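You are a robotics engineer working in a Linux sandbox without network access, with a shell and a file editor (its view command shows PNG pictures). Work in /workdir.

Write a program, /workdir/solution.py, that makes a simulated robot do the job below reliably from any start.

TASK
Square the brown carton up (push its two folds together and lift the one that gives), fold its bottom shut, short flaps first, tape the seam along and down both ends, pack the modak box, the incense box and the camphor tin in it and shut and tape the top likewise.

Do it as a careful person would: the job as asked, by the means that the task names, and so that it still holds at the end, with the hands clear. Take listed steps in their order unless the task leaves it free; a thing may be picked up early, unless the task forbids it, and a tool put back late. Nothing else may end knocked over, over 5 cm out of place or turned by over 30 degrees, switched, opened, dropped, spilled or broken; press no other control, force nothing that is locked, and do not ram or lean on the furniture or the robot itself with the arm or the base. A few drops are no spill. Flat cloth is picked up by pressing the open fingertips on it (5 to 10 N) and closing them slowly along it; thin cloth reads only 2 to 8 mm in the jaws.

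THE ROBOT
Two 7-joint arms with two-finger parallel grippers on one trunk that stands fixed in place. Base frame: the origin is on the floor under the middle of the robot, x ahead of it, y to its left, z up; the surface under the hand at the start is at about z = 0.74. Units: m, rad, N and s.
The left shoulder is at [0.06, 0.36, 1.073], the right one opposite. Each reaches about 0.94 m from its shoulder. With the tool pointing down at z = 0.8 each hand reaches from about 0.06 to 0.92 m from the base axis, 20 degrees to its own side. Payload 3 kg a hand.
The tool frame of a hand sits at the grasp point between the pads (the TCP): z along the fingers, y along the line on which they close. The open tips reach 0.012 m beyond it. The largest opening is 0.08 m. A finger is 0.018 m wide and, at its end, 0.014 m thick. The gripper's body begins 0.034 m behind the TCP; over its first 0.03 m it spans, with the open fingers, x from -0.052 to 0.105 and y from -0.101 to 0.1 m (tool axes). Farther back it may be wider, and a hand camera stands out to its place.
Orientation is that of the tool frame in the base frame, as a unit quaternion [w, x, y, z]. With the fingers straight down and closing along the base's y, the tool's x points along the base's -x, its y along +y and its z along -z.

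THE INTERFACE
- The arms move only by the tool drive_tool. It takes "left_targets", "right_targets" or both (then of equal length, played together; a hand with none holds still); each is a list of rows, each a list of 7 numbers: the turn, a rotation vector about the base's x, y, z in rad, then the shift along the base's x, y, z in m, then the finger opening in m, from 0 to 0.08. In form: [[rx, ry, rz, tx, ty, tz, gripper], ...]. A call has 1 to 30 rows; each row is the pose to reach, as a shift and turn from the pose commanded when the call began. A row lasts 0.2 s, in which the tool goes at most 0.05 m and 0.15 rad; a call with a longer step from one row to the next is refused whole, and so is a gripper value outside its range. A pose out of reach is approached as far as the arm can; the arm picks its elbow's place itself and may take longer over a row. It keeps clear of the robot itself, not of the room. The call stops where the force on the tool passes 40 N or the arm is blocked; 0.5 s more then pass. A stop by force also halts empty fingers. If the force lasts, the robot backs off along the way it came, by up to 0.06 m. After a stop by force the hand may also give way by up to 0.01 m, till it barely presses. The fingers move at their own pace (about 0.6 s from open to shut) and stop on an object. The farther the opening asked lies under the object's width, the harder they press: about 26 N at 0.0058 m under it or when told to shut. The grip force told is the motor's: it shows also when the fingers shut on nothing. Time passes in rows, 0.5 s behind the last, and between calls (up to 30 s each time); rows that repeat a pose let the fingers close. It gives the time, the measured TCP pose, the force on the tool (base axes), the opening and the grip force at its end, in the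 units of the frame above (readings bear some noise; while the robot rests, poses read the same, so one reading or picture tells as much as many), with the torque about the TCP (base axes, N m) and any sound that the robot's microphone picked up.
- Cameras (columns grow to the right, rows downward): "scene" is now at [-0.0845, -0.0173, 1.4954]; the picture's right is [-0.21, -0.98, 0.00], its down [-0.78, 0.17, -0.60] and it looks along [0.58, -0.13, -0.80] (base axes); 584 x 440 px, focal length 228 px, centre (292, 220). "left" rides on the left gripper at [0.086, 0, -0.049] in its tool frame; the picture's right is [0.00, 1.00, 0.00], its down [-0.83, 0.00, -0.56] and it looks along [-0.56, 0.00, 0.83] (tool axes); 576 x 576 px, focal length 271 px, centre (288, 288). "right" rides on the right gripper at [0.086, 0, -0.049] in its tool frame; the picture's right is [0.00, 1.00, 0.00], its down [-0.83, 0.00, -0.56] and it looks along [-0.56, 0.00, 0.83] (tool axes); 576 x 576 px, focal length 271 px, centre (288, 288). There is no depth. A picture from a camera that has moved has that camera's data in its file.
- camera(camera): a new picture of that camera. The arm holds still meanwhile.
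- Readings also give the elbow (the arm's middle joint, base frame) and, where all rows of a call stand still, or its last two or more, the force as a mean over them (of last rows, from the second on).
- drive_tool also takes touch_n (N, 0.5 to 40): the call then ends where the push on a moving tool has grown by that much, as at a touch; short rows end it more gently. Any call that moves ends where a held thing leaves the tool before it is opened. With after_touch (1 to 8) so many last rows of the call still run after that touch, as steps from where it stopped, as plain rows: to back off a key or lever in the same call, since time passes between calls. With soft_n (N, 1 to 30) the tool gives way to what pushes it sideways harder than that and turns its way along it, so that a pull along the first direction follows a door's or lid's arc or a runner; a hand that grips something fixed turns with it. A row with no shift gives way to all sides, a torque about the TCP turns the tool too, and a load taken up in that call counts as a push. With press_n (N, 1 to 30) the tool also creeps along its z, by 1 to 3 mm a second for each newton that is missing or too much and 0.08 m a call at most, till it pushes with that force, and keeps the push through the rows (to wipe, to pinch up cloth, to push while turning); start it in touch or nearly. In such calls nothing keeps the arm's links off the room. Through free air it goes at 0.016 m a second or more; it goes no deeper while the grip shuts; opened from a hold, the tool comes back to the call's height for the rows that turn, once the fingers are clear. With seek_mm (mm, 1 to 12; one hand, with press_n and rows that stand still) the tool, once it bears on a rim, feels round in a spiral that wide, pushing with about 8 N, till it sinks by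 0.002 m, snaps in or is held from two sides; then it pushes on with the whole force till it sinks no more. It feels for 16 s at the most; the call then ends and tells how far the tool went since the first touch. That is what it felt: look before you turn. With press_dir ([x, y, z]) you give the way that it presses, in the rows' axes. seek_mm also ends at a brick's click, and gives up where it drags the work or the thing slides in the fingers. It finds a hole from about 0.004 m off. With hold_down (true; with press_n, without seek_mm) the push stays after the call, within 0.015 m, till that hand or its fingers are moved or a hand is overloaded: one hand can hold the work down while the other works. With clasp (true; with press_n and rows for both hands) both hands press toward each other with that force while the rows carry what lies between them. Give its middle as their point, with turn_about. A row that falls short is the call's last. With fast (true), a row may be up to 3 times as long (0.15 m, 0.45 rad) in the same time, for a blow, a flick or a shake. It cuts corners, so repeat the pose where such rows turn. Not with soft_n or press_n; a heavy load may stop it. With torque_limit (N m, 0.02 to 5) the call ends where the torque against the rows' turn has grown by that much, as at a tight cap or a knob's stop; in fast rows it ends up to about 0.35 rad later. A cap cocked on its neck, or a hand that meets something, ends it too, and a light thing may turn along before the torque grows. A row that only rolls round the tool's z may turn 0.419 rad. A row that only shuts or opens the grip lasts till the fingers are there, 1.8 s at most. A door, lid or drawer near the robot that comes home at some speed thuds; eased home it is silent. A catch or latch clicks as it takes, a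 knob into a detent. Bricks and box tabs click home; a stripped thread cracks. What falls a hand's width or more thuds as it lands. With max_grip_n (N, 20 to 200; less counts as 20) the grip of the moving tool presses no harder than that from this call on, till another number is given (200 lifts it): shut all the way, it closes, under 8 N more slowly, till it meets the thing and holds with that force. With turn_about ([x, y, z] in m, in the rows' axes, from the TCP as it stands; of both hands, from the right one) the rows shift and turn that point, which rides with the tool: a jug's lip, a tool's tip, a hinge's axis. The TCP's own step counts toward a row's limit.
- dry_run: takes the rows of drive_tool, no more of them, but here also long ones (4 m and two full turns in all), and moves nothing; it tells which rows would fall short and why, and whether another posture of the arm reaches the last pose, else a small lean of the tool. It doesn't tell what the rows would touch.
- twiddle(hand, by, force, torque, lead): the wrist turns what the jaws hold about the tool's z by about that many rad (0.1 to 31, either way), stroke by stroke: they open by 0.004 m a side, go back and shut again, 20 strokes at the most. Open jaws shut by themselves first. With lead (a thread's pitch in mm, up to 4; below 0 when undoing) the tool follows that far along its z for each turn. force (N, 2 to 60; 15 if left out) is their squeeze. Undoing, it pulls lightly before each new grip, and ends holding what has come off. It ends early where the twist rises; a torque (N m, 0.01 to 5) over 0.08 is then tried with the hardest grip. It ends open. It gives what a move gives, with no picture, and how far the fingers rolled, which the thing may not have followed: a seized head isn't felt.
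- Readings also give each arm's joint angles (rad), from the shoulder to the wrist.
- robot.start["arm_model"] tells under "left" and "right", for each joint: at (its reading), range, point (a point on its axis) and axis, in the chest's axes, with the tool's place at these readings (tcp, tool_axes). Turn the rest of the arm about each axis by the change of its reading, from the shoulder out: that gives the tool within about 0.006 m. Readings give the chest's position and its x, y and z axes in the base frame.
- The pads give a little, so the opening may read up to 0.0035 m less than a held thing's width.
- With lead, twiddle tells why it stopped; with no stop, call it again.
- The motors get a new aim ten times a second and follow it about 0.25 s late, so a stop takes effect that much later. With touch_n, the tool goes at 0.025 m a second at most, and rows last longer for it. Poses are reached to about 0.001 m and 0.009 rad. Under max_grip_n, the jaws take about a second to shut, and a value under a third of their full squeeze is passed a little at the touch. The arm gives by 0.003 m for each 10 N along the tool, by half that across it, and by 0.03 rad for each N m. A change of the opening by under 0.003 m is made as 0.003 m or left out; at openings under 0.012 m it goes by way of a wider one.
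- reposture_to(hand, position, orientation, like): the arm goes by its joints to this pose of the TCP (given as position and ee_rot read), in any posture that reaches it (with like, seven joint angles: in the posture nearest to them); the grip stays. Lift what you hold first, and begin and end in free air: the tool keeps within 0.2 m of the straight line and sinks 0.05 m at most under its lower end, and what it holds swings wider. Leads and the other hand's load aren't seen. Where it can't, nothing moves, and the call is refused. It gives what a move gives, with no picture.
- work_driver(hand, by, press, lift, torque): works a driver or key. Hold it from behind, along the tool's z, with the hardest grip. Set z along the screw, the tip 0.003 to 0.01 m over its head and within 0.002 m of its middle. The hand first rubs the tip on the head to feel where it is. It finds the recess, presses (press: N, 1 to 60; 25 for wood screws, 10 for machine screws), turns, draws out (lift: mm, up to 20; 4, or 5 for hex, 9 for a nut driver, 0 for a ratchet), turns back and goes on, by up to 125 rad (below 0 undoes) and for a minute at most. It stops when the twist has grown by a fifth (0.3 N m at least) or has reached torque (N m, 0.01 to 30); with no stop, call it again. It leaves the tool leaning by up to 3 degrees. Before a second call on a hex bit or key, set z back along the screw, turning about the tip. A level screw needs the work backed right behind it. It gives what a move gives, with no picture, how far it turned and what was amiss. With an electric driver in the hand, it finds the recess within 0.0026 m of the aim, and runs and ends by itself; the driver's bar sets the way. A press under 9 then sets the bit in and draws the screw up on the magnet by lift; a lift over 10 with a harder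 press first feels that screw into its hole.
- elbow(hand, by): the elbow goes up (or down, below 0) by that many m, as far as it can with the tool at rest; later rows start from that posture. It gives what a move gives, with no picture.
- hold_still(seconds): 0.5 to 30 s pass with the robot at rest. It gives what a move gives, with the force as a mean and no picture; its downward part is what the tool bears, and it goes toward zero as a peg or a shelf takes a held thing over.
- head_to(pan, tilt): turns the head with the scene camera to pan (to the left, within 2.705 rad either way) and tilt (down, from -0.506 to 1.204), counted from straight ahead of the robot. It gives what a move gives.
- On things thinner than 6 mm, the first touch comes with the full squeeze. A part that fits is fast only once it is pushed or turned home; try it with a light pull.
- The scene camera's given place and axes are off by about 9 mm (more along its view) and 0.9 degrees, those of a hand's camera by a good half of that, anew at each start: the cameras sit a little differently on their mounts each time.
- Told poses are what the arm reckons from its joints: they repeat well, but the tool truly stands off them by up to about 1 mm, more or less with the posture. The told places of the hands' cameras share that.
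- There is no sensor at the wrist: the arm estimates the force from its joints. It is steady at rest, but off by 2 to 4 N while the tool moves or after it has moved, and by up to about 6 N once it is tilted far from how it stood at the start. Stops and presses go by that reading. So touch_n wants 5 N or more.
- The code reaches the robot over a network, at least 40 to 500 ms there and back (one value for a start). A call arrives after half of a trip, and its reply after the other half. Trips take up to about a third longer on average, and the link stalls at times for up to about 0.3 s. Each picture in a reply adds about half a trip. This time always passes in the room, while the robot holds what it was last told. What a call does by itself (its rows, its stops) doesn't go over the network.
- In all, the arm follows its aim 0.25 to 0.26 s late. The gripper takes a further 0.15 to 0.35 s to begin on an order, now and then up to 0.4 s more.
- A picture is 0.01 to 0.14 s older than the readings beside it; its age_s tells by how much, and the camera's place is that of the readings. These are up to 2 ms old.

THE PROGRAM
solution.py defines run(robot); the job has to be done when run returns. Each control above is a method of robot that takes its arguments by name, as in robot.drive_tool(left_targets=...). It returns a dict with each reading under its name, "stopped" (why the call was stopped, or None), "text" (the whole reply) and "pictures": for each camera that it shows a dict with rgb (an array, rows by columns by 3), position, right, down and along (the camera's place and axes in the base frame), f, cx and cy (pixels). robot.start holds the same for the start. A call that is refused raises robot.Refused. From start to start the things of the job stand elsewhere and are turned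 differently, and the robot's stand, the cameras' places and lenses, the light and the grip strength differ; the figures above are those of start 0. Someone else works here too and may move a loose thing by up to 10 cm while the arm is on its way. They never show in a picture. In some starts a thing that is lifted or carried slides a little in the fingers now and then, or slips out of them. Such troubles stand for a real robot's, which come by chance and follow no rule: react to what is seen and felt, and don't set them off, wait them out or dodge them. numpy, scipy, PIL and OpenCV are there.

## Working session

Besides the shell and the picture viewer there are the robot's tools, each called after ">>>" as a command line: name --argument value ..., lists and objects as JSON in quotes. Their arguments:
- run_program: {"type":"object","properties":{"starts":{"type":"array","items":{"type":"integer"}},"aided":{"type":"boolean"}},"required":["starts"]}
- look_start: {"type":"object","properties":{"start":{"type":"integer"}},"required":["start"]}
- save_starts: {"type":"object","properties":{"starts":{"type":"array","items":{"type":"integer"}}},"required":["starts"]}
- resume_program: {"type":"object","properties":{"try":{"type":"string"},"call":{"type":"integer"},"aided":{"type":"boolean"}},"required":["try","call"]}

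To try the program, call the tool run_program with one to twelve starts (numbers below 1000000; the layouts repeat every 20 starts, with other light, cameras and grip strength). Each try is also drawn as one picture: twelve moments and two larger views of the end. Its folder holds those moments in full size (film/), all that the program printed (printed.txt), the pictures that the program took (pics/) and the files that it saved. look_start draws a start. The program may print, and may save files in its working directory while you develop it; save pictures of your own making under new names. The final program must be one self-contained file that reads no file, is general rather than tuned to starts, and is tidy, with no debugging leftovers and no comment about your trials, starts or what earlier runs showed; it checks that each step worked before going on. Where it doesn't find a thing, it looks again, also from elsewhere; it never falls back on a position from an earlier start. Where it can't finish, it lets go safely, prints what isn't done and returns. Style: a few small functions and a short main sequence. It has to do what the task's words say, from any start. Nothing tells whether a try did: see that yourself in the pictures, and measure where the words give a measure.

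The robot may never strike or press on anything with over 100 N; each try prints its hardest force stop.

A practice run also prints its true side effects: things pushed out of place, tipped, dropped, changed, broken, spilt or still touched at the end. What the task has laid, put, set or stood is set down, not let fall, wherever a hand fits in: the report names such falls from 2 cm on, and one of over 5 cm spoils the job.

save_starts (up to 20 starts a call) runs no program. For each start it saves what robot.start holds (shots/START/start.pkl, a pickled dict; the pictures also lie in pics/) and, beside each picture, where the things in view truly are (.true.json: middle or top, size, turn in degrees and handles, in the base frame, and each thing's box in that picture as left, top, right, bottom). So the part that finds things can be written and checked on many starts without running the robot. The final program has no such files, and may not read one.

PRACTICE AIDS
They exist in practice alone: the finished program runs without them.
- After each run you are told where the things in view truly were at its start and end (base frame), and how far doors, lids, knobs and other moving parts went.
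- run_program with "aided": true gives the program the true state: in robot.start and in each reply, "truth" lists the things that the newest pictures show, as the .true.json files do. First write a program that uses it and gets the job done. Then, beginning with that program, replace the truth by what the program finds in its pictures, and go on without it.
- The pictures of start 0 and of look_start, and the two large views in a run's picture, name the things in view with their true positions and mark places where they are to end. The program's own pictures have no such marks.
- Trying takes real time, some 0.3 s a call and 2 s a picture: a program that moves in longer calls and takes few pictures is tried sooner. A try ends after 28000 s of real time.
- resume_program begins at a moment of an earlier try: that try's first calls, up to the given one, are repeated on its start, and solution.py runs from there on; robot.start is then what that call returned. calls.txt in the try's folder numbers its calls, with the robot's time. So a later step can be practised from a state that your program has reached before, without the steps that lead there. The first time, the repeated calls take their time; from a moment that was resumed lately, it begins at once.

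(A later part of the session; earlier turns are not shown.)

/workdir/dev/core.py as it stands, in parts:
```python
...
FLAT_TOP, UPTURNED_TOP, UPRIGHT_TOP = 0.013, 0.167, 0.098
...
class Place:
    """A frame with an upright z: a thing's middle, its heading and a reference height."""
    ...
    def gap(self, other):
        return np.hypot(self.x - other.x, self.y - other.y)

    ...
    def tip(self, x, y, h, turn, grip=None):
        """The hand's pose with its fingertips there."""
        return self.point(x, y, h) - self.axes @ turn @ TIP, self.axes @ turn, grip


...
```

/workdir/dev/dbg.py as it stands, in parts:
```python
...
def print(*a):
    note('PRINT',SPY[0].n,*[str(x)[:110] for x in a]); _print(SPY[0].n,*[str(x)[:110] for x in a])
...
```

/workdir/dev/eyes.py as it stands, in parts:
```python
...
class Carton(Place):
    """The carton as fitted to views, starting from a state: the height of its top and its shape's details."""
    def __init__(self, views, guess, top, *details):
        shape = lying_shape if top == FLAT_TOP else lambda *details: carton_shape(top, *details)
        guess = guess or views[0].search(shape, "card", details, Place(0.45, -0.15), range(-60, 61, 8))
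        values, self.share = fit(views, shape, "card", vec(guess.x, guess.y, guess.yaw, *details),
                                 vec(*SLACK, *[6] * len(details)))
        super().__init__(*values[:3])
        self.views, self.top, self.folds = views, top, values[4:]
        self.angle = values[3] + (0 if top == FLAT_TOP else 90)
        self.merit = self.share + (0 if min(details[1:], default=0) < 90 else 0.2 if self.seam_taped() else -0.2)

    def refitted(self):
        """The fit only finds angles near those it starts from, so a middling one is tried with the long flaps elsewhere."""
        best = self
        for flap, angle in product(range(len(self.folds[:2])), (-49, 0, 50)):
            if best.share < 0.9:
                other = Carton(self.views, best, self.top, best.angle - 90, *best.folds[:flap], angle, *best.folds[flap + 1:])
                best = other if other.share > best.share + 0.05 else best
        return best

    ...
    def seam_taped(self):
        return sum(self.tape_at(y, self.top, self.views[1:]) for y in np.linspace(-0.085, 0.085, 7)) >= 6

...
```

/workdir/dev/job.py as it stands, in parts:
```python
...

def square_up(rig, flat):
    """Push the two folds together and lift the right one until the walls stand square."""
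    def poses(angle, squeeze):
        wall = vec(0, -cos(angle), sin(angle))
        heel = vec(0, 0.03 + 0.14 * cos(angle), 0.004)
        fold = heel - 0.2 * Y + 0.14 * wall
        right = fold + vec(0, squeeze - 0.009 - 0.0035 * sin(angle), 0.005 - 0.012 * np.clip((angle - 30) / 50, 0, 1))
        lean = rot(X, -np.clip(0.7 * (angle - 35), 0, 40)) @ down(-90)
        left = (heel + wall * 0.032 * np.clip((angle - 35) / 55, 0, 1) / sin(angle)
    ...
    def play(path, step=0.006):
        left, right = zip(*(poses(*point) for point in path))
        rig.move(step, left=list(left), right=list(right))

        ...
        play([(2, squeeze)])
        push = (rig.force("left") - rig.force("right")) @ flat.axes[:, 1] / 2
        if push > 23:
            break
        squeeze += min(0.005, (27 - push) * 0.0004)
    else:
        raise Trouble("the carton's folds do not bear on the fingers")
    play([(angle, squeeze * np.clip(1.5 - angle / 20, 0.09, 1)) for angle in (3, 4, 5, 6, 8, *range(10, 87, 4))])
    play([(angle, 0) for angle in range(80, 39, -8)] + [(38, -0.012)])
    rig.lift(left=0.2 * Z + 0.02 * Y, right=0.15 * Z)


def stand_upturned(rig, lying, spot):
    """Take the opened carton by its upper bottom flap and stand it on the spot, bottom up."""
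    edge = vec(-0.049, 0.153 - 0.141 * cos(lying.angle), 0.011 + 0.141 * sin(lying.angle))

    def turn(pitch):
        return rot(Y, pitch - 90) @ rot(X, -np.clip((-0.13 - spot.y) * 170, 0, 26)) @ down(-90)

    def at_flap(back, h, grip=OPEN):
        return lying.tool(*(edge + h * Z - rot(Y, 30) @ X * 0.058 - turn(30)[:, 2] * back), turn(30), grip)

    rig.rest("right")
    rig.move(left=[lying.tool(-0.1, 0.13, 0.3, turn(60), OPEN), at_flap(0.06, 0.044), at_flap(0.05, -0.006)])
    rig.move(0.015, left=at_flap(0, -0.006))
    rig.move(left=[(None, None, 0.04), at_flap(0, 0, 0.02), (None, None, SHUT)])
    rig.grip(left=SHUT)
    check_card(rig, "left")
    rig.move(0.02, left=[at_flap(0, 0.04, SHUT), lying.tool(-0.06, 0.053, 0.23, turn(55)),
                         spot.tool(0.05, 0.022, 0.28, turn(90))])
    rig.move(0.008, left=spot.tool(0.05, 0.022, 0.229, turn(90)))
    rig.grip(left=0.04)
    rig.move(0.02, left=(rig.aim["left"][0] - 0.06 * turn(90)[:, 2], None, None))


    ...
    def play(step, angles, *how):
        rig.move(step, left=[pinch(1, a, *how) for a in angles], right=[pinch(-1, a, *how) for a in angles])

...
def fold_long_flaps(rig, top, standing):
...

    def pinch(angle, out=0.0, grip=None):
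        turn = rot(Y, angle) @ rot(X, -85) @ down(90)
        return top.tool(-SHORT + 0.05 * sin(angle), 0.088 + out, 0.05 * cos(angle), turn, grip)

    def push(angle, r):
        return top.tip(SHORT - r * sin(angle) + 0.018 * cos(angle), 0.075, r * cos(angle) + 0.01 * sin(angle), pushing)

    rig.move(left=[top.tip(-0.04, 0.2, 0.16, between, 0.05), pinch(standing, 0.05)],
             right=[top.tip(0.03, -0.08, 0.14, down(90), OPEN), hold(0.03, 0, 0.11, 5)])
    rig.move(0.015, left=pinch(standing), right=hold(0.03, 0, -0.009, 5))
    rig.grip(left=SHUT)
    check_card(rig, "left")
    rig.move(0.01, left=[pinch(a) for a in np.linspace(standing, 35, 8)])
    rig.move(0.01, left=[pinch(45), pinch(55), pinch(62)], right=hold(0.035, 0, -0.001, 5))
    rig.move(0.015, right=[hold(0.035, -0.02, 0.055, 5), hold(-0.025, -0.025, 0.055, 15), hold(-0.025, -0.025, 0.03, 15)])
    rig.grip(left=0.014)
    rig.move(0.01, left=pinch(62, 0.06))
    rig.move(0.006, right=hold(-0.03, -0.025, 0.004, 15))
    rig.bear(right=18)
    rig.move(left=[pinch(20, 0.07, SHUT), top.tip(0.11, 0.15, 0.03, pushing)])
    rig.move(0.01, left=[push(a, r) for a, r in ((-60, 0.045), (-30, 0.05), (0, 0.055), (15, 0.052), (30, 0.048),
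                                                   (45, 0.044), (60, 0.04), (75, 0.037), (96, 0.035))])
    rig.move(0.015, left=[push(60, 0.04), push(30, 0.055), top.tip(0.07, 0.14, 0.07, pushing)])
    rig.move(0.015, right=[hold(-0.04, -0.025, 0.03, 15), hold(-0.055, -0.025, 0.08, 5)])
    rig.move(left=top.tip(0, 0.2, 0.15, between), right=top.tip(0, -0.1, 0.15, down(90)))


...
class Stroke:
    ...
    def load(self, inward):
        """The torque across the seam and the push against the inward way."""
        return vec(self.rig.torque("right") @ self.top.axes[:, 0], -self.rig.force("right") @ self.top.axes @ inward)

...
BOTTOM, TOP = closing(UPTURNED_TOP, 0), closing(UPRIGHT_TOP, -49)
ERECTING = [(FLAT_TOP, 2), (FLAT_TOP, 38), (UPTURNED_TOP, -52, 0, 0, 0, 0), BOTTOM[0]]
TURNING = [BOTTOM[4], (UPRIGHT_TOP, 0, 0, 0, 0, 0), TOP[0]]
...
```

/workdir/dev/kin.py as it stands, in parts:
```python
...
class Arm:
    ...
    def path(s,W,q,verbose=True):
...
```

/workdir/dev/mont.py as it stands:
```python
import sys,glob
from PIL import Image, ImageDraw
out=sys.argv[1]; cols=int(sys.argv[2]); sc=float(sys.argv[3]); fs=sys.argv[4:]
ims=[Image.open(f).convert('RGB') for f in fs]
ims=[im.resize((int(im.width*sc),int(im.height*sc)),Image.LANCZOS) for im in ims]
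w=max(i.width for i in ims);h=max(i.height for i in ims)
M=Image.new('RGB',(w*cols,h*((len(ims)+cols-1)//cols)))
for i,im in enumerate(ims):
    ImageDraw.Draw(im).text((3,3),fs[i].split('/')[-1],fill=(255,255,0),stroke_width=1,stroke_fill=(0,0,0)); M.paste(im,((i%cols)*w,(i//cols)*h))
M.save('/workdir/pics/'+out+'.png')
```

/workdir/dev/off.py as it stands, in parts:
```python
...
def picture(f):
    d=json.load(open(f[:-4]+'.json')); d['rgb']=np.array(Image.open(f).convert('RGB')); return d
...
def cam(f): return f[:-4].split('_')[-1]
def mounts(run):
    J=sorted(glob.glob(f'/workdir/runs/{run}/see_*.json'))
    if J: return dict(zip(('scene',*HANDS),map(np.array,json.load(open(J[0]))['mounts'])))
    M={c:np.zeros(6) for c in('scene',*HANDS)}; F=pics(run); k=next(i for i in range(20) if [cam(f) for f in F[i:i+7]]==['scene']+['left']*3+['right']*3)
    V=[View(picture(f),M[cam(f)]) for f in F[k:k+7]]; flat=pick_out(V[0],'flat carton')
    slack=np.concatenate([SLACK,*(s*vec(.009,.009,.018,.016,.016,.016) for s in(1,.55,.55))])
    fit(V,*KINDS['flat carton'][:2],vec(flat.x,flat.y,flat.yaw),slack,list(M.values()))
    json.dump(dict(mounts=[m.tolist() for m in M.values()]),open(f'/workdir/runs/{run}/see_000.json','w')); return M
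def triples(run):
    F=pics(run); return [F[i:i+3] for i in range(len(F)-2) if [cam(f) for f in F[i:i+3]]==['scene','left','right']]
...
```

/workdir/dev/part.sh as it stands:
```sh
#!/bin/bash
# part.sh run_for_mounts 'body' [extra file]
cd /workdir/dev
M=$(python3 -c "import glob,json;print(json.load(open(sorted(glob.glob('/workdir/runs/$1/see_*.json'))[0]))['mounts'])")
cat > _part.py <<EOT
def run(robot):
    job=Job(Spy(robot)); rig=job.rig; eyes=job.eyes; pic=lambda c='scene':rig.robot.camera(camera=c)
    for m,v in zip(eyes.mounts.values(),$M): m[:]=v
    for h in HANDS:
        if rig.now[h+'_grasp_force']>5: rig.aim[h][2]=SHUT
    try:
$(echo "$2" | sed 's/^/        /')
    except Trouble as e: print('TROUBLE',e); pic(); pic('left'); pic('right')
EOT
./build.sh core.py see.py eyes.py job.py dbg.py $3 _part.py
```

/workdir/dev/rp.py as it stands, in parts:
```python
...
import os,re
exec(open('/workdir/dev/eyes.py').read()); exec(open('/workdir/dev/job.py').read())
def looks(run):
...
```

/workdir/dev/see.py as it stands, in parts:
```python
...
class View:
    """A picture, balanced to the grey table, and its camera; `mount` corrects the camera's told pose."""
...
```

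>>> resume_program --try "081_start109" --call 359 --aided true

```text
start 109: the program ran to its end; ended at 929 s after 133 calls; force stops 1, the hardest at 42 N; side effects: none; picture: runs/083_start109/film.png
truly, at the start (base frame, m): brown carton middle [0.453, -0.222, 0.742], turned -81.0 degrees; modak box middle [0.379, 0.038, 0.76], turned -89.0 degrees; brown carton inside top [0.411, -0.229, 0.813], turned -81.0 degrees; incense box middle [0.484, -0.028, 0.755], turned -101.0 degrees; camphor tin middle [0.568, -0.008, 0.757], turned -62.0 degrees; brown carton back wall middle [0.474, -0.361, 0.751], turned to 178.0 degrees (shut 90.0, open 0.0); red tape gun middle [0.471, -0.564, 0.769], turned 2.0 degrees; brown carton back bottom flap middle [0.391, -0.373, 0.751], turned to 0.0 degrees (shut 90.0, open 0.0); brown carton back top flap middle [0.557, -0.348, 0.751], turned to 0.0 degrees (shut 90.0, open 0.0); brown carton front bottom flap middle [0.37, -0.235, 0.742], turned to 0.0 degrees (shut 90.0, open 0.0); brown carton left wall middle [0.448, -0.193, 0.748], turned to 2.0 degrees (shut 90.0, open 0.0); brown carton front top flap middle [0.536, -0.21, 0.742], turned to 0.0 degrees (shut 90.0, open 0.0); brown carton left bottom flap middle [0.369, -0.204, 0.748], turned to 0.0 degrees (shut 90.0, open 0.0); carton leaflet middle [0.751, -0.266, 0.873], turned -89.0 degrees; brown carton left top flap middle [0.527, -0.181, 0.748], turned to 0.0 degrees (shut 90.0, open 0.0)
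truly, at the end (base frame, m): 
truly, parts that move: brown carton back wall turns from 90 (shut) to 0 (open) degrees: 178 at the start, 178 to 178 on the way, 178 at the end; brown carton back bottom flap turns from 90 (shut) to 0 (open) degrees: 0 at the start, 0 to 0 on the way, 0 at the end; brown carton back top flap turns from 90 (shut) to 0 (open) degrees: 0 at the start, 0 to 0 on the way, 0 at the end; brown carton front bottom flap turns from 90 (shut) to 0 (open) degrees: 0 at the start, 0 to 0 on the way, 0 at the end; brown carton left wall turns from 90 (shut) to 0 (open) degrees: 2 at the start, 2 to 2 on the way, 2 at the end; brown carton front top flap turns from 90 (shut) to 0 (open) degrees: 0 at the start, 0 to 0 on the way, 0 at the end; brown carton left bottom flap turns from 90 (shut) to 0 (open) degrees: 0 at the start, 0 to 0 on the way, 0 at the end; brown carton left top flap turns from 90 (shut) to 0 (open) degrees: 0 at the start, 0 to 0 on the way, 0 at the end
30 Mishap: stopped in row 4 (right hand): the force on the tool passed its limit at 42 N (the readings are from a
```

```bash
cd /workdir/runs/083_start109; grep -vE "^   [q.]" log.txt | cut -c1-200
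```

```text
  box 4 0.456 -0.284 0.6 top0.098 a91 [-49. -51.  54.  54.]  q 74 94 75 54 
  box 27 0.448 -0.285 0.3 top0.098 a91 [48. 90. 89. 91.]  q 90 83 
  !! [30] l [ 0.403 -0.214  0.884] F[-3.  0.  0.] T0.08 w0.0000 r [ 0.495 -0.357  0.892] F[0. 1. 5.] T0.11 w0.0000  stopped in row 4 (right hand): the force on the tool passed its limit at 42 N (the r
  !q [ 0.91  0.53  0.13  1.89 -0.13  0.55  0.13] [ 0.3   0.04 -0.33  2.54  0.24  0.68 -2.37]
slide 27-30 F3/10
PRINT 30 Mishap: stopped in row 4 (right hand): the force on the tool passed its limit at 42 N (the readings are from a
  box 42 0.474 -0.276 5.6 top0.098 a91 [45. 90. 89. 91.]  q 9 28 64 73 52 64 64 57 79 64 91 84 
slide 42-49 F14/14
  box 57 0.422 -0.208 -27.0 top0.098 a91 [51. 49. 84. 86.]  q 95 90 
slide 57-64 F9/16
  box 72 0.405 -0.200 -34.9 top0.098 a91 [51. 50. 68. 79.]  q 95 89 
  see 76 red1 0.460 -0.616 2.8 q0.85 
  see 78 red1 0.464 -0.621 2.9 q1.00 
  see 80 red1 0.464 -0.621 2.9 q0.98 
take_gun 80-85 F4/10 G35
tape_seam 85-121 F22/11 96:r 98:rr 102:r 107:rrr 108:r 109:rr 112:r 114:r 116:snap
lay_gun 121-125 F3/4
  box 133 0.406 -0.200 -34.9 top0.098 a91 [83. 84. 81. 91.] TLR q 95 95 
```

```bash
cd /workdir/dev; cat > o3.py <<'E'
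from off import *
run='083_start109'; M=mounts(run); T=triples(run); T=[t for t in T]; print([t[0][-13:] for t in T][-8:])
for t in T[-7:-1]:
    V=[View(picture(f),M[cam(f)]) for f in t]; c=Carton(V,None,*TOP[3]); print(t[0][-13:],'%.3f %.3f %.1f'%(c.x,c.y,c.yaw),end=' ')
    for a in(-49,0,15,30,50,90):
        d=Carton(V,c,c.top,0,50,a,88,88); print(d.folds[:2].round(0),'%.2f'%d.share,end=' |')
    print()
E
python3 o3.py; cd ../runs/083_start109; python3 ../../dev/mont.py a 1 1.4 see_027.png see_042.png
```

```text
['411_scene.png', '435_scene.png', '446_scene.png', '450_scene.png', '465_scene.png', '480_scene.png', '543_scene.png']
411_scene.png 0.456 -0.284 1.5 [ 89. -51.] 0.75 |[ 89. -51.] 0.75 |[89. 17.] 0.50 |[89. 31.] 0.49 |[89. 90.] 0.54 |[89. 90.] 0.54 |
435_scene.png 0.448 -0.285 0.3 [ 49. -48.] 0.73 |[49.  9.] 0.93 |[48. 11.] 0.93 |[48. 11.] 0.93 |[48. 90.] 0.90 |[48. 90.] 0.90 |
446_scene.png 0.475 -0.277 5.7 [ 47. -48.] 0.57 |[47. 14.] 0.80 |[47. 14.] 0.80 |[47. 14.] 0.80 |[46. 84.] 0.68 |[47. 91.] 0.64 |
450_scene.png 0.474 -0.276 5.6 [ 46. -49.] 0.73 |[46. 14.] 0.94 |[45. 14.] 0.94 |[45. 14.] 0.94 |[45. 90.] 0.91 |[45. 90.] 0.91 |
465_scene.png 0.422 -0.208 -27.0 [ 51. -49.] 0.66 |[51. 49.] 0.95 |[51. 49.] 0.95 |[51. 49.] 0.95 |[51. 49.] 0.95 |[51. 90.] 0.90 |
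480_scene.png 0.405 -0.200 -34.9 [ 51. -49.] 0.65 |[51. 50.] 0.95 |[51. 50.] 0.95 |[51. 50.] 0.95 |[51. 50.] 0.95 |[51. 88.] 0.89 |
```

View /workdir/pics/a.png

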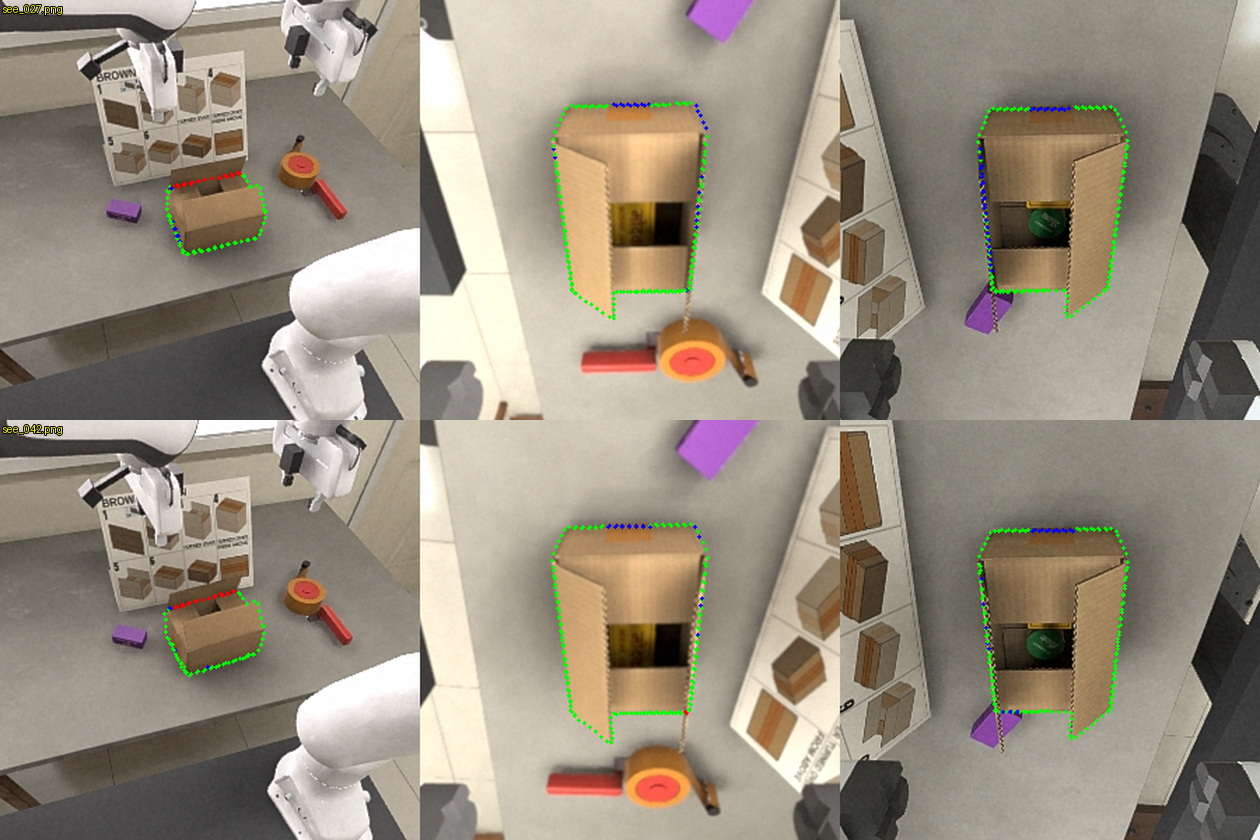

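```bash
cd /workdir/dev; python3 - <<'E'
def edit(f,*pairs):
    s=open(f).read()
    for a,b in pairs:
        assert s.count(a)==1,(f,a)
        s=s.replace(a,b)
    open(f,'w').write(s)
edit('eyes.py',
('''        self.merit = self.share + (0 if min(details[1:], default=0) < 90 else 0.2 if self.seam_taped() else -0.2)
''','''        lies_flat = max(self.folds[:2], default=0) > 70     # which a long flap does only under tape
        self.merit = self.share + lies_flat * (0.2 if self.seam_taped() else -0.2)
'''),
("if best.share < 0.9:","if best.merit < 0.9:"),
("other if other.share > best.share + 0.05","other if other.merit > best.merit + 0.05"),
('''        self.merit = self.share + lies_flat * (0.2 if self.seam_taped() else -0.2)
''','''        self.merit = self.share + (0 if not lies_flat else 0.2 if self.seam_taped() else -0.2)
'''))
E
cat > o2.py <<'E'
"""re-run the carton's state estimate on logged looks; print where it differs from the logged one"""
from off import *
from multiprocessing import Pool
import re
cv2.setNumThreads(1)
def judge(V,guess,states):
    found=[Carton(V,guess,*s) for s in states]
    if max(c.share for c in found)<.7: found=[max(c,Carton(V,None,*s),key=lambda c:c.merit) for c,s in zip(found,states)]
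    return found[np.argmax([c.merit+.03*i for i,c in enumerate(found)])].refitted()
def one(run):
    M=mounts(run); T=triples(run); out=[]; prev=None; k=0
    for J in sorted(glob.glob(f'/workdir/runs/{run}/see_*.json')):
        d=json.load(open(J))
        if 'top' not in d: continue
        n=int(J[-8:-5]); k=next((i for i in range(k,len(T)) if np.allclose(json.load(open(T[i][1][:-4]+'.json'))['position'],d['pos'][1],atol=1e-6)),None)
        if k is None: break
        t=T[k]; k+=1; V=[View(picture(f),M[cam(f)]) for f in t]
        if d['top']!=FLAT_TOP and prev:
            S=ERECTING if prev['top']==FLAT_TOP or prev['angle']<80 else TURNING if prev['top']==UPTURNED_TOP and prev['folds'][0]>70 else TURNING if prev['top']==UPRIGHT_TOP and abs(prev['folds'][0])<20 else (BOTTOM if prev['top']==UPTURNED_TOP else TOP)[slice(3,5) if min(prev['folds'][:2])>30 else slice(0,4)]
            a,b=(v.position for v in V[1:]); c=(a+b)/2; g=Place(c[0],c[1],np.degrees(np.arctan2(*(a-b)[1::-1]))-90); c=judge(V,g,S)
            out.append((run,n))
            if c.top!=d['top'] or np.abs(c.folds-d['folds'])[:2].max()>12 or c.gap(Place(*d['place']))>.004: print(run,n,c.top,d['top'],c.folds.round(0),np.round(d['folds']),'%.2f %.2f'%(c.share,c.merit),flush=True)
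        prev=d
    return out
if __name__=='__main__':
    runs=[os.path.basename(r) for p in sys.argv[1:] for r in sorted(glob.glob(f'/workdir/runs/{p}_*'))]
    with Pool(2) as p: print(len(sum(p.map(one,runs,1),[])),'looks')
E
OMP_NUM_THREADS=1 timeout 575 python3 o2.py 083 077 070
```

```text
083_start109 27 0.098 0.098 [ 49.   9.  90. 133.] [48. 90. 89. 91.] 0.93 0.93
083_start109 42 0.098 0.098 [ 45.  14.  90. 146.] [45. 90. 89. 91.] 0.94 0.94
070_start55 216 0.167 0.098 [86. 83. 80. 79.] [ 0.  1. -1.  1.] 0.92 1.12
339 looks
```

```bash
cd /workdir/dev; ./part.sh 081_start109 'job.box=job.expected=eyes.carton(Place(.455,-.28),TOP[:4]); half_fold(rig,job.box.raised(.098),job.box.folds[0]); job.let_go(); job.box=job.expected=eyes.carton(job.expected,TOP[3:]); job.complete(job.fold,TOP[3:])' x2.py; awk '{printf "%s:%s ",$1,substr($4,1,1)}' ../runs/081_start108/calls.txt | sed -E 's/[0-9]+:d //g' | fold -w 220
```

```text
2:r 3:r 4:c 5:c 7:c 9:c 11:c 13:r 15:c 17:c 19:c 21:r 22:c 23:c 24:c 25:c 26:c 28:c 29:c 30:c 41:r 42:r 44:c 45:c 46:c 57:r 58:r 60:c 61:c 62:c 64:r 75:r 76:r 78:c 79:c 80:c 90:r 91:r 93:c 94:c 95:c 102:r 103:r 105:c 106
:c 107:c 127:r 128:r 130:c 131:c 132:c 141:r 142:r 144:c 145:c 146:c 148:r 149:r 150:c 152:c 154:c 159:r 161:r 199:r 206:r 207:r 209:c 210:c 211:c 227:r 228:r 230:c 231:c 232:c 241:r 242:r 244:c 245:c 246:c 248:r 249:r 2
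50:c 252:c 254:c 259:r 261:r 304:r 311:r 312:r 314:c 315:c 316:c 325:r 326:r 328:c 329:c 330:c 344:r 345:r 347:c 348:c 349:c 356:r 357:r 359:c 360:c 361:c 363:r 364:r 365:c 367:c 369:c 381:r 382:r 384:c 385:c 386:c 388:r
 389:r 390:c 392:c 394:c 406:r 407:r 409:c 410:c 411:c 413:r 414:r 415:c 417:c 419:c 431:r 432:r 434:c 435:c 436:c 443:r 444:r 446:c 447:c 448:c 467:r 468:r 470:c 471:c 472:c 481:r 482:r 484:c 485:c 486:c 488:r 489:r 490
:c 492:c 494:c 499:r 501:r 544:r 551:r 552:r 554:c 555:c 556:c 558:r 559:r 560:c 
```

>>> resume_program --try "081_start109" --call 359

```text
start 109: the program ran to its end; ended at 840 s after 80 calls; force stops 0; side effects: none; picture: runs/084_start109/film.png
truly, at the start (base frame, m): brown carton middle [0.453, -0.222, 0.742], turned -81.0 degrees; modak box middle [0.379, 0.038, 0.76], turned -89.0 degrees; brown carton inside top [0.411, -0.229, 0.813], turned -81.0 degrees; incense box middle [0.484, -0.028, 0.755], turned -101.0 degrees; camphor tin middle [0.568, -0.008, 0.757], turned -62.0 degrees; brown carton back wall middle [0.474, -0.361, 0.751], turned to 178.0 degrees (shut 90.0, open 0.0); red tape gun middle [0.471, -0.564, 0.769], turned 2.0 degrees; brown carton back bottom flap middle [0.391, -0.373, 0.751], turned to 0.0 degrees (shut 90.0, open 0.0); brown carton back top flap middle [0.557, -0.348, 0.751], turned to 0.0 degrees (shut 90.0, open 0.0); brown carton front bottom flap middle [0.37, -0.235, 0.742], turned to 0.0 degrees (shut 90.0, open 0.0); brown carton left wall middle [0.448, -0.193, 0.748], turned to 2.0 degrees (shut 90.0, open 0.0); brown carton front top flap middle [0.536, -0.21, 0.742], turned to 0.0 degrees (shut 90.0, open 0.0); brown carton left bottom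 flap middle [0.369, -0.204, 0.748], turned to 0.0 degrees (shut 90.0, open 0.0); carton leaflet middle [0.751, -0.266, 0.873], turned -89.0 degrees; brown carton left top flap middle [0.527, -0.181, 0.748], turned to 0.0 degrees (shut 90.0, open 0.0)
truly, at the end (base frame, m): 
truly, parts that move: brown carton back wall turns from 90 (shut) to 0 (open) degrees: 178 at the start, 178 to 178 on the way, 178 at the end; brown carton back bottom flap turns from 90 (shut) to 0 (open) degrees: 0 at the start, 0 to 0 on the way, 0 at the end; brown carton back top flap turns from 90 (shut) to 0 (open) degrees: 0 at the start, 0 to 0 on the way, 0 at the end; brown carton front bottom flap turns from 90 (shut) to 0 (open) degrees: 0 at the start, 0 to 0 on the way, 0 at the end; brown carton left wall turns from 90 (shut) to 0 (open) degrees: 2 at the start, 2 to 2 on the way, 2 at the end; brown carton front top flap turns from 90 (shut) to 0 (open) degrees: 0 at the start, 0 to 0 on the way, 0 at the end; brown carton left bottom flap turns from 90 (shut) to 0 (open) degrees: 0 at the start, 0 to 0 on the way, 0 at the end; brown carton left top flap turns from 90 (shut) to 0 (open) degrees: 0 at the start, 0 to 0 on the way, 0 at the end
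36 Mishap: the left hand has no flap between its fingers
48 Mishap: the left hand has no flap between its fingers
```

```bash
cd /workdir/runs/084_start109; grep -vE "^   [q.]" log.txt | cut -c1-200
```

```text
  box 4 0.456 -0.284 0.6 top0.098 a91 [-49. -51.  54.  54.]  q 74 94 75 54 
  box 32 0.450 -0.291 -12.2 top0.098 a91 [49.  7. 92. 98.]  q 80 73 55 79 80 88 93 73 73 58 67 74 74 96 
fold_long 32-36 F7/10
PRINT 36 Mishap: the left hand has no flap between its fingers
  box 44 0.448 -0.310 -11.1 top0.098 a91 [49.  6. 91. 95.]  q 72 65 55 66 72 74 94 
fold_long 44-48 F6/10
PRINT 48 Mishap: the left hand has no flap between its fingers
  box 56 0.449 -0.331 -11.4 top0.098 a91 [44.  6. 91. 97.]  q 72 66 58 68 73 73 94 
fold_long 56-72 F18/24 r(0.06, 4)
  box 80 0.444 -0.328 -8.8 top0.098 a91 [51. 40. 89. 89.]  q 96 92 
```

```bash
cd /workdir/runs/084_start109; grep -vE "^   q" log.txt | cut -c1-170 | sed -n '2,22p;24,33p'
```

```text
  box 4 0.456 -0.284 0.6 top0.098 a91 [-49. -51.  54.  54.]  q 74 94 75 54 
   . [5] l [ 0.345 -0.147  0.871] F[-3. -2.  0.] T-0.10 w0.0496 r [ 0.484 -0.284  0.959] F[ 1. -2. -1.] T0.17 w0.0798  
   . [6] l [ 0.345 -0.198  0.871] F[-4. -2.  0.] T-0.17 w0.0496 r [ 0.485 -0.284  0.842] F[-1. -4.  7.] T0.07 w0.0800  
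   . [7] l [ 0.345 -0.198  0.871] F[-4. -2.  0.] T-0.37 w0.0032 r [ 0.485 -0.284  0.842] F[-1. -4.  7.] T0.08 w0.0800  
   . [8] l [ 0.412 -0.195  0.879] F[-7.  4.  2.] T-0.26 w0.0032 r [ 0.486 -0.284  0.841] F[ 0. -4.  7.] T0.05 w0.0800  
   . [9] l [ 0.427 -0.196  0.861] F[-7. -1.  2.] T-0.13 w0.0032 r [ 0.491 -0.284  0.849] F[-1. -4.  4.] T0.21 w0.0798  
   . [10] l [ 0.427 -0.196  0.861] F[-6. -3.  3.] T-0.06 w0.0032 r [ 0.428 -0.309  0.879] F[-2. -2.  6.] T0.29 w0.0796  
   . [11] l [ 0.427 -0.197  0.865] F[-6. -1.  9.] T-0.03 w0.0126 r [ 0.427 -0.309  0.879] F[-2. -1.  7.] T0.24 w0.0798  
   . [12] l [ 0.427 -0.136  0.861] F[-4. -3. -0.] T-0.13 w0.0140 r [ 0.428 -0.309  0.879] F[-2. -1.  6.] T0.24 w0.0796  
   . [13] l [ 0.427 -0.136  0.861] F[-5. -2. -1.] T-0.29 w0.0140 r [ 0.424 -0.309  0.854] F[ 2.  2. 10.] T0.08 w0.0798  
   . [14] l [ 0.426 -0.136  0.862] F[-5. -2. -1.] T-0.30 w0.0140 r [ 0.424 -0.309  0.854] F[ 2. -0. 21.] T0.03 w0.0798  
   . [15] l [ 0.427 -0.136  0.861] F[-5. -2. -1.] T-0.31 w0.0140 r [ 0.424 -0.309  0.854] F[ 3. -0. 18.] T0.04 w0.0798  
   . [16] l [ 0.565 -0.122  0.87 ] F[-3. -2. -1.] T-0.12 w0.0000 r [ 0.424 -0.309  0.854] F[ 3. -1. 18.] T0.06 w0.0798  
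   . [17] l [ 0.504 -0.19   0.869] F[-1. 14.  6.] T-0.30 w0.0000 r [ 0.424 -0.312  0.854] F[  1. -10.  19.] T0.19 w0.0792  
   . [18] l [ 0.524 -0.133  0.91 ] F[-3. -3. -1.] T-0.16 w0.0000 r [ 0.422 -0.311  0.853] F[-2. -9. 23.] T0.24 w0.0792  
   . [19] l [ 0.525 -0.133  0.91 ] F[-4. -2. -1.] T0.00 w0.0000 r [ 0.4   -0.31   0.929] F[-0. -1.  0.] T0.05 w0.0798  
   . [20] l [ 0.454 -0.076  0.996] F[-3. -1. -1.] T-0.05 w0.0000 r [ 0.457 -0.384  0.999] F[-1. -1.  1.] T0.05 w0.0798  
   . [21] l [ 0.454 -0.076  0.996] F[-2. -1. -1.] T-0.06 w0.0140 r [ 0.457 -0.384  0.999] F[-1. -1.  1.] T0.05 w0.0798  
   . [22] l [ 0.454 -0.076  1.05 ] F[-4. -1. -1.] T0.00 w0.0140 r [ 0.456 -0.384  1.05 ] F[-0. -1.  1.] T0.11 w0.0798  
   . [25] l [ 0.454 -0.133  1.141] F[-0.  0. -1.] T0.09 w0.0796 r [ 0.457 -0.434  1.14 ] F[ 0. -1.  2.] T0.13 w0.0798  
   . [29] l [ 0.483 -0.143  1.14 ] F[-3.  1. -2.] T-0.11 w0.0796 r [ 0.419 -0.436  1.14 ] F[-0. -1.  1.] T0.19 w0.0798  
   . [33] l [ 0.451 -0.129  0.91 ] F[-5. -2. -1.] T-0.03 w0.0496 r [ 0.475 -0.319  0.968] F[ 2. -1.  2.] T0.11 w0.0798  
   . [34] l [ 0.446 -0.148  0.871] F[-4. -3. -1.] T-0.02 w0.0496 r [ 0.479 -0.296  0.959] F[ 0. -2.  1.] T0.32 w0.0798  
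   . [35] l [ 0.437 -0.195  0.87 ] F[-7.  3.  0.] T0.08 w0.0496 r [ 0.48  -0.297  0.842] F[-0. -3.  9.] T0.21 w0.0800  
   . [36] l [ 0.435 -0.198  0.87 ] F[-4. -2. -2.] T-0.21 w0.0000 r [ 0.479 -0.297  0.842] F[-0. -2.  8.] T0.17 w0.0796  
fold_long 32-36 F7/10
PRINT 36 Mishap: the left hand has no flap between its fingers
   . [37] l [ 0.435 -0.198  0.87 ] F[-4. -2. -2.] T-0.21 w0.0140 r [ 0.479 -0.297  0.842] F[-0. -3.  8.] T0.19 w0.0796  
   . [38] l [ 0.435 -0.198  1.05 ] F[-5. -2. -0.] T-0.09 w0.0140 r [ 0.478 -0.296  1.05 ] F[ 2. -1.  1.] T0.32 w0.0798  
   . [41] l [ 0.482 -0.143  1.141] F[-3. -0. -1.] T0.08 w0.0798 r [ 0.419 -0.437  1.14 ] F[ 0. -0.  0.] T0.14 w0.0798  
  box 44 0.448 -0.310 -11.1 top0.098 a91 [49.  6. 91. 95.]  q 72 65 55 66 72 74 94 
```

```bash
cd /workdir/dev; python3 - <<'E'
def edit(f,*pairs):
    s=open(f).read()
    for a,b in pairs:
        assert s.count(a)==1,(f,a)
        s=s.replace(a,b)
    open(f,'w').write(s)
edit('job.py',
("top.tip(-0.04, 0.2, 0.16, between, 0.05)","top.tip(-0.04, 0.2, 0.16, between, 0.05 if standing < 20 else 0.03)"),
("top.tip(0.11, 0.15, 0.03, pushing)","top.tip(0.115, 0.15, 0, pushing)"),
('''((-60, 0.045), (-30, 0.05), (0, 0.055), (15, 0.052), (30, 0.048),
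                                                   (45, 0.044),''','''((-78, 0.044), (-55, 0.045), (-30, 0.05), (0, 0.055), (15, 0.052),
                                                   (30, 0.048), (45, 0.044),'''))
E
for s in 108 103; do awk '{printf "%s:%.1f%s ",$1,$2-t,substr($4,1,1)=="d"?"":substr($4,1,1); t=$2}' ../runs/081_start$s/calls.txt | sed -E 's/[0-9]+:[0-9.]+c /c/g' | cut -d' ' -f$([ $s = 108 ] && echo 120-290 || echo 120-200) | fold -w 220; echo; done; cd ../runs/081_start108/pics; ls *.png | tr '\n' ' '
```

```text
160:4.3 161:1.0r 162:2.1 163:2.8 164:2.3 165:1.9 166:1.0 167:0.9 168:4.3 169:2.0 170:0.9 171:2.8 172:5.9 173:1.4 174:0.9 175:1.0 176:0.9 177:0.9 178:1.0 179:1.3 180:2.2 181:2.8 182:0.9 183:6.8 184:1.7 185:3.6 186:6.7 187
:3.3 188:1.3 189:1.0 190:0.9 191:1.0 192:1.7 193:5.6 194:2.7 195:2.2 196:1.7 197:1.3 198:1.2 199:4.8r 200:5.1 201:1.6 202:1.3 203:3.2 204:1.1 205:1.2 206:0.9r 207:2.7r 208:3.0 ccc212:2.9 213:1.1 214:2.0 215:1.3 216:1.0 2
17:5.6 218:1.7 219:3.5 220:1.2 221:1.9 222:1.4 223:5.5 224:1.5 225:1.4 226:1.1 227:2.4r 228:2.2r 229:2.3 ccc233:2.7 234:1.1 235:1.9 236:1.4 237:5.6 238:1.5 239:1.3 240:1.2 241:1.6r 242:1.7r 243:2.8 ccc247:1.4 248:2.0r 24
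9:1.9r c251:2.2 c253:1.7 c255:1.8 256:1.8 257:1.8 258:3.9 259:1.3r 260:4.3 261:1.1r 262:2.2 263:2.7 264:2.1 265:2.0 266:0.9 267:1.0 268:4.3 269:2.0 270:0.9 271:1.0 272:0.9 273:1.0 274:0.9 275:1.0 276:0.9 277:0.9 278:1.0 
279:0.9 280:2.8 281:6.5 282:1.4 283:0.9 284:1.4 285:2.1 286:2.8 287:0.9 288:6.7 289:1.8 290:3.5 291:6.8 292:2.9 293:1.5 294:1.0 295:0.9 296:1.0 297:1.8 298:5.5 299:2.7 300:2.2 301:1.7 302:1.6 303:1.1 304:4.7r 305:5.0 306
:1.5 307:1.4 308:2.6 309:1.3 310:1.1 311:1.0r 312:1.9r 313:2.7 ccc317:2.1 318:1.2 319:1.9 320:1.4 321:5.5 322:1.6 323:1.3 324:1.1 325:1.7r 326:2.6r 327:3.0 ccc331:4.4 332:4.4 333:1.8 334:2.3 335:6.8 336:4.3 337:2.7 338:2
.4 339:1.7 340:1.5 341:2.1 342:1.4 343:1.1 344:3.5r 345:2.2r 346:2.3 ccc350:2.6 351:4.4

160:0.8r 161:2.0 162:2.5 163:2.0 164:1.7 165:0.8 166:0.7 167:4.3 168:1.8 169:0.8 170:0.7 171:2.6 172:5.7 173:1.2 174:0.7 175:1.2 176:2.0 177:2.5 178:0.8 179:6.5 180:1.6 181:3.3 182:6.6 183:2.7 184:1.4 185:1.0 186:0.7 187
:0.8 188:2.1 189:5.4 190:2.5 191:2.8 192:1.5 193:1.2 194:0.9 195:4.5r 196:4.6 197:1.4 198:1.1 199:2.6 200:1.2 201:1.1 202:0.7r 203:2.3r 204:2.5 ccc208:2.2 209:1.0 210:1.7 211:1.2 212:5.3 213:1.5 214:1.1 215:1.0 216:1.7r 
217:1.7r 218:1.9 ccc222:4.2 223:3.9 224:1.6 225:2.1 226:6.6 227:4.2 228:2.6 229:2.2 230:1.5 231:1.4 232:1.7 233:1.2 234:1.0 235:3.3r 236:1.9r 237:1.9 ccc241:2.5 242:4.2 243:1.5 244:1.3 245:1.4 246:0.7 247:1.4r 248:1.5r 2
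49:1.9

000_left.png 000_right.png 000_scene.png 005_scene.png 006_scene.png 008_left.png 011_left.png 013_left.png 019_right.png 021_right.png 024_right.png 027_scene.png 028_scene.png 029_scene.png 030_scene.png 031_scene.png 033_scene.png 034_left.png 035_right.png 052_scene.png 053_left.png 054_right.png 072_scene.png 073_left.png 074_right.png 094_scene.png 095_left.png 096_right.png 112_scene.png 113_left.png 114_right.png 126_scene.png 127_left.png 128_right.png 155_scene.png 156_left.png 157_right.png 170_scene.png 171_left.png 172_right.png 176_scene.png 178_right.png 180_right.png 242_scene.png 243_left.png 244_right.png 264_scene.png 265_left.png 266_right.png 279_scene.png 280_left.png 281_right.png 285_scene.png 287_right.png 289_right.png 353_scene.png 354_left.png 355_right.png 367_scene.png 368_left.png 369_right.png 387_scene.png 388_left.png 389_right.png 399_scene.png 400_left.png 401_right.png 405_scene.png 407_left.png 409_left.png 424_scene.png 425_left.png 426_right.png 430_scene.png 432_left.png 434_left.png 449_scene.png 450_left.png 451_right.png 455_scene.png 457_left.png 459_left.png 474_scene.png 475_left.png 476_right.png 486_scene.png 487_left.png 488_right.png 511_scene.png 512_left.png 513_right.png 525_scene.png 526_left.png 527_right.png 531_scene.png 533_right.png 535_right.png 597_scene.png 598_left.png 599_right.png 603_scene.png 
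```

```bash
cd /workdir/dev; for s in 108 103; do awk '{printf "%s:%.1f%s ",$1,$2-t,substr($4,1,1)=="d"?"":substr($4,1,1); t=$2}' ../runs/081_start$s/calls.txt | sed -E 's/[0-9]+:[0-9.]+c /c/g; s/[0-9]+:([0-9.]+)/\1/g; s/ccc/\n/g' | sed -n '3,8p;'$([ $s = 108 ] && echo '17,30p' || echo '14,30p'); echo; echo; done
```

```text
2.1 1.6 1.9 1.4 0.9 0.9 3.2 1.7 1.2 1.9 1.8r 2.3r 2.3 
2.1 2.1 1.6 1.3 0.9 6.8 3.5 3.4 1.3 2.4 1.7r 1.6r 2.1 
1.9 1.5r 3.2 1.6 1.9 0.9 3.9 2.2 2.9 1.3 1.4 0.9 2.3r 1.0r 2.2 
2.6 1.9 1.8 5.5 3.2 1.3 1.4 1.3 1.0 2.0r 1.8r 2.2 
5.1 3.3 2.0 1.3 1.5 1.0 2.3r 2.2r 2.3 
7.8 2.3 1.4 2.4 1.9 3.1 1.5 1.9 1.8 0.9 1.0 0.9 3.2 6.0 2.5 2.2 3.5 1.4 0.9 2.3r 2.4r 3.0 
1.5 1.9r 1.6r c2.0 c1.9 c1.6 0.9 1.3 1.9 2.7 4.1 2.5 2.6 3.0 1.3 1.2 2.4r 1.0r 2.2 
1.2 1.8r 1.5r c2.6 c1.9 c1.6 0.9 1.7 1.9 2.0 3.3 2.6 3.0 2.9 1.2 1.1 2.3r 1.0r 2.1 
1.2 1.9r 2.2r c2.0 c1.9 c1.6 1.0 1.3 1.9 1.9 6.4 2.6 2.9 3.0 2.1 1.1 4.8r 1.0r 2.2 
4.7 3.3 1.9 1.4 1.3 1.2 2.4r 2.1r 2.3 
7.4 2.3 1.5 3.8 1.9 3.0 1.3 2.0 1.7 1.0 0.9 3.3 5.9 2.6 2.1 3.6 1.1 1.3 2.3r 1.6r 2.3 
2.8 1.2 1.9 1.4 5.5 1.6 1.3 2.3 1.9r 1.6r 2.8 
1.4 2.0r 1.9r c2.2 c1.8 c1.3 1.8 1.7 4.0 1.3r 4.1 1.0r 2.2 2.7 2.2 1.9 0.9 1.0 4.3 2.0 0.9 0.9 1.0 0.9 1.0 0.9 0.9 1.0 0.9 1.0 2.7 6.7 1.4 0.9 0.9 1.4 2.1 2.8 0.9 6.8 1.7 3.6 6.7 2.9 1.4 0.9 1.0 1.9 5.6 2.7 2.2 1.7 1.4 1.5 4.7r 5.0 1.6 1.3 2.5 1.3 1.3 1.0r 1.9r 3.1 
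1.3 2.2r 2.0r c

1.9 1.5 1.7 1.2 0.7 3.0 1.5 1.0 1.9 1.8r 1.6r 2.5 
1.8 1.7 1.4 1.1 0.8 6.6 3.3 4.8 1.7 1.2 1.2 1.4r 2.0r 2.7 
1.5 1.2r 3.0 1.3 1.6 0.8 3.1 1.9 2.0 1.4 1.1 0.8 2.2r 0.8r 1.8 
2.1 1.8 1.5 5.4 2.9 1.4 1.1 1.0 0.8 1.7r 1.6r 1.8 
4.9 3.1 1.8 1.2 1.1 0.8 2.2r 1.9r 1.9 
7.3 2.1 1.4 2.1 1.8 2.7 1.2 1.8 1.5 0.8 0.7 3.0 5.7 2.4 2.0 3.3 1.0 0.7 2.2r 1.4r 1.9 
1.3 1.9r 1.9r c1.9 c1.6 c1.3 0.7 1.2 1.7 1.7 3.4 2.3 2.5 2.8 1.1 1.0 2.4r 0.8r 2.5 
1.7 1.7r 1.2r c1.4 c1.6 c1.3 0.7 1.6 1.7 1.8 3.0 2.3 2.3 2.7 1.0 1.0 2.4r 0.8r 2.2 
0.9 1.9r 1.3r c1.6 c1.6 c1.4 0.7 1.2 1.6 1.8 6.1 2.4 2.5 2.8 1.1 1.0 4.6r 0.7r 1.9 
4.3 3.2 2.5 1.1 1.2 0.9 2.4r 1.9r 2.5 
7.8 2.1 1.4 3.6 1.7 2.8 0.9 2.0 1.5 0.8 2.9 5.8 2.5 2.0 3.3 1.0 0.9 2.3r 1.3r 2.5 
2.5 0.9 1.8 1.2 5.4 2.1 1.2 1.3 1.5r 1.5r 2.5 
1.1 1.9r 1.6r c2.6 c1.4 c1.5 2.1 1.2 4.0 1.2r 4.7 0.8r 1.9 2.7 2.0 1.8 0.7 0.8 4.1 1.8 0.7 2.6 5.8 1.1 0.8 1.1 2.0 2.5 0.8 6.5 1.6 3.4 6.5 3.0 1.3 0.8 0.7 2.2 5.5 2.6 2.7 1.5 1.4 1.3 4.4r 4.9 1.4 1.1 3.2 1.1 1.0 0.7r 2.4r 2.8 
1.0 2.1r 1.6r c
```

```bash
cd /workdir/dev; python3 - <<'E'
s=open('/workdir/dev/job.py').read(); a=s.index('def square_up'); b=s.index('def stand_upturned')
f=s[a:b].replace('square_up','sq2').replace("    play([(angle, 0) for angle in range(80, 39, -8)] + [(38, -0.012)])\n","    for angle in range(80, 39, -8):\n        play([(angle, 0)])\n        if angle in (72,56): rig.robot.camera(camera='scene'); rig.robot.camera(camera='right')\n    play([(38, -0.012)])\n")
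open('/workdir/dev/x2.py','w').write(f)
E
./part.sh 081_start108 'b=eyes.carton(Place(.46,-.13),ERECTING); sq2(rig,b)' x2.py; grep -h -B14 "^square_up" ../runs/077_start5{0,8}/log.txt | grep -v "^   q" | cut -c1-175
```

```text
   . [49] l [0.457 0.022 0.755] F[-1.  0. -0.] T0.08 w0.0496 r [ 0.462 -0.36   0.754] F[ 0. -1.  0.] T0.15 w0.0500 (0.386,-0.100,0.742,1)  
   . [50] l [0.458 0.01  0.754] F[ 0. 14.  3.] T0.14 w0.0496 r [ 0.461 -0.347  0.754] F[ -1. -14.   2.] T0.07 w0.0500 (0.387,-0.100,0.742,1)  
   . [51] l [0.459 0.01  0.754] F[-2. 27.  7.] T0.26 w0.0496 r [ 0.461 -0.347  0.754] F[ -0. -29.   2.] T-0.04 w0.0500 (0.531,-0.097,0.742,1)  
   . [52] l [ 0.459 -0.057  0.765] F[-0.  5. -1.] T0.10 w0.0496 r [ 0.462 -0.351  0.863] F[-0. -5.  4.] T-0.07 w0.0500 (0.531,-0.168,0.749,1)  
   . [53] l [ 0.459 -0.115  0.777] F[-2.  1. -1.] T0.13 w0.0496 r [ 0.462 -0.351  0.877] F[-1. -4.  0.] T0.28 w0.0500 (0.388,-0.229,0.757,1)  
   . [54] l [ 0.458 -0.008  0.758] F[-0. -1. -0.] T0.19 w0.0496 r [ 0.462 -0.362  0.833] F[ 1. -0. -1.] T0.06 w0.0500 (0.530,-0.135,0.742,1)  
   . [55] l [0.458 0.013 0.958] F[ 0.  0. -1.] T0.11 w0.0496 r [ 0.462 -0.362  0.983] F[ 2. -0. -0.] T-0.03 w0.0500 (0.530,-0.135,0.742,1)  
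square_up 46-55 F28/29
--
   . [50] l [ 0.458 -0.009  0.754] F[-1. -0.  0.] T0.13 w0.0500 r [ 0.459 -0.39   0.754] F[ 1. -0. -0.] T0.02 w0.0500 (0.460,-0.200,0.746,1)  
   . [51] l [ 0.458 -0.021  0.754] F[-0. 12.  4.] T0.20 w0.0502 r [ 0.459 -0.378  0.754] F[ -0. -11.  -2.] T-0.17 w0.0500 (0.460,-0.199,0.746,1)  
   . [52] l [ 0.459 -0.021  0.754] F[-2. 24.  5.] T0.29 w0.0502 r [ 0.459 -0.378  0.754] F[ -0. -25.  -2.] T-0.23 w0.0500 (0.461,-0.199,0.746,0)  
   . [53] l [ 0.459 -0.088  0.766] F[-1.  5. -2.] T-0.02 w0.0500 r [ 0.459 -0.382  0.861] F[ 0. -5.  2.] T-0.09 w0.0500 (0.461,-0.235,0.812,0) rw=64 
   . [54] l [ 0.459 -0.145  0.777] F[-1.  1. -2.] T0.16 w0.0500 r [ 0.459 -0.382  0.877] F[ 1. -1.  1.] T-0.18 w0.0500 (0.460,-0.265,0.829,0) rw=94 
   . [55] l [ 0.458 -0.038  0.758] F[-1.  1.  1.] T0.13 w0.0500 r [ 0.459 -0.393  0.834] F[ 2. -1. -0.] T0.07 w0.0500 (0.460,-0.222,0.786,0) rw=38 
   . [56] l [ 0.459 -0.018  0.957] F[ 0. -0.  0.] T0.02 w0.0500 r [ 0.459 -0.393  0.983] F[-1.  1. -2.] T-0.34 w0.0500 (0.460,-0.222,0.786,0) rw=38 
square_up 47-56 F24/25
```

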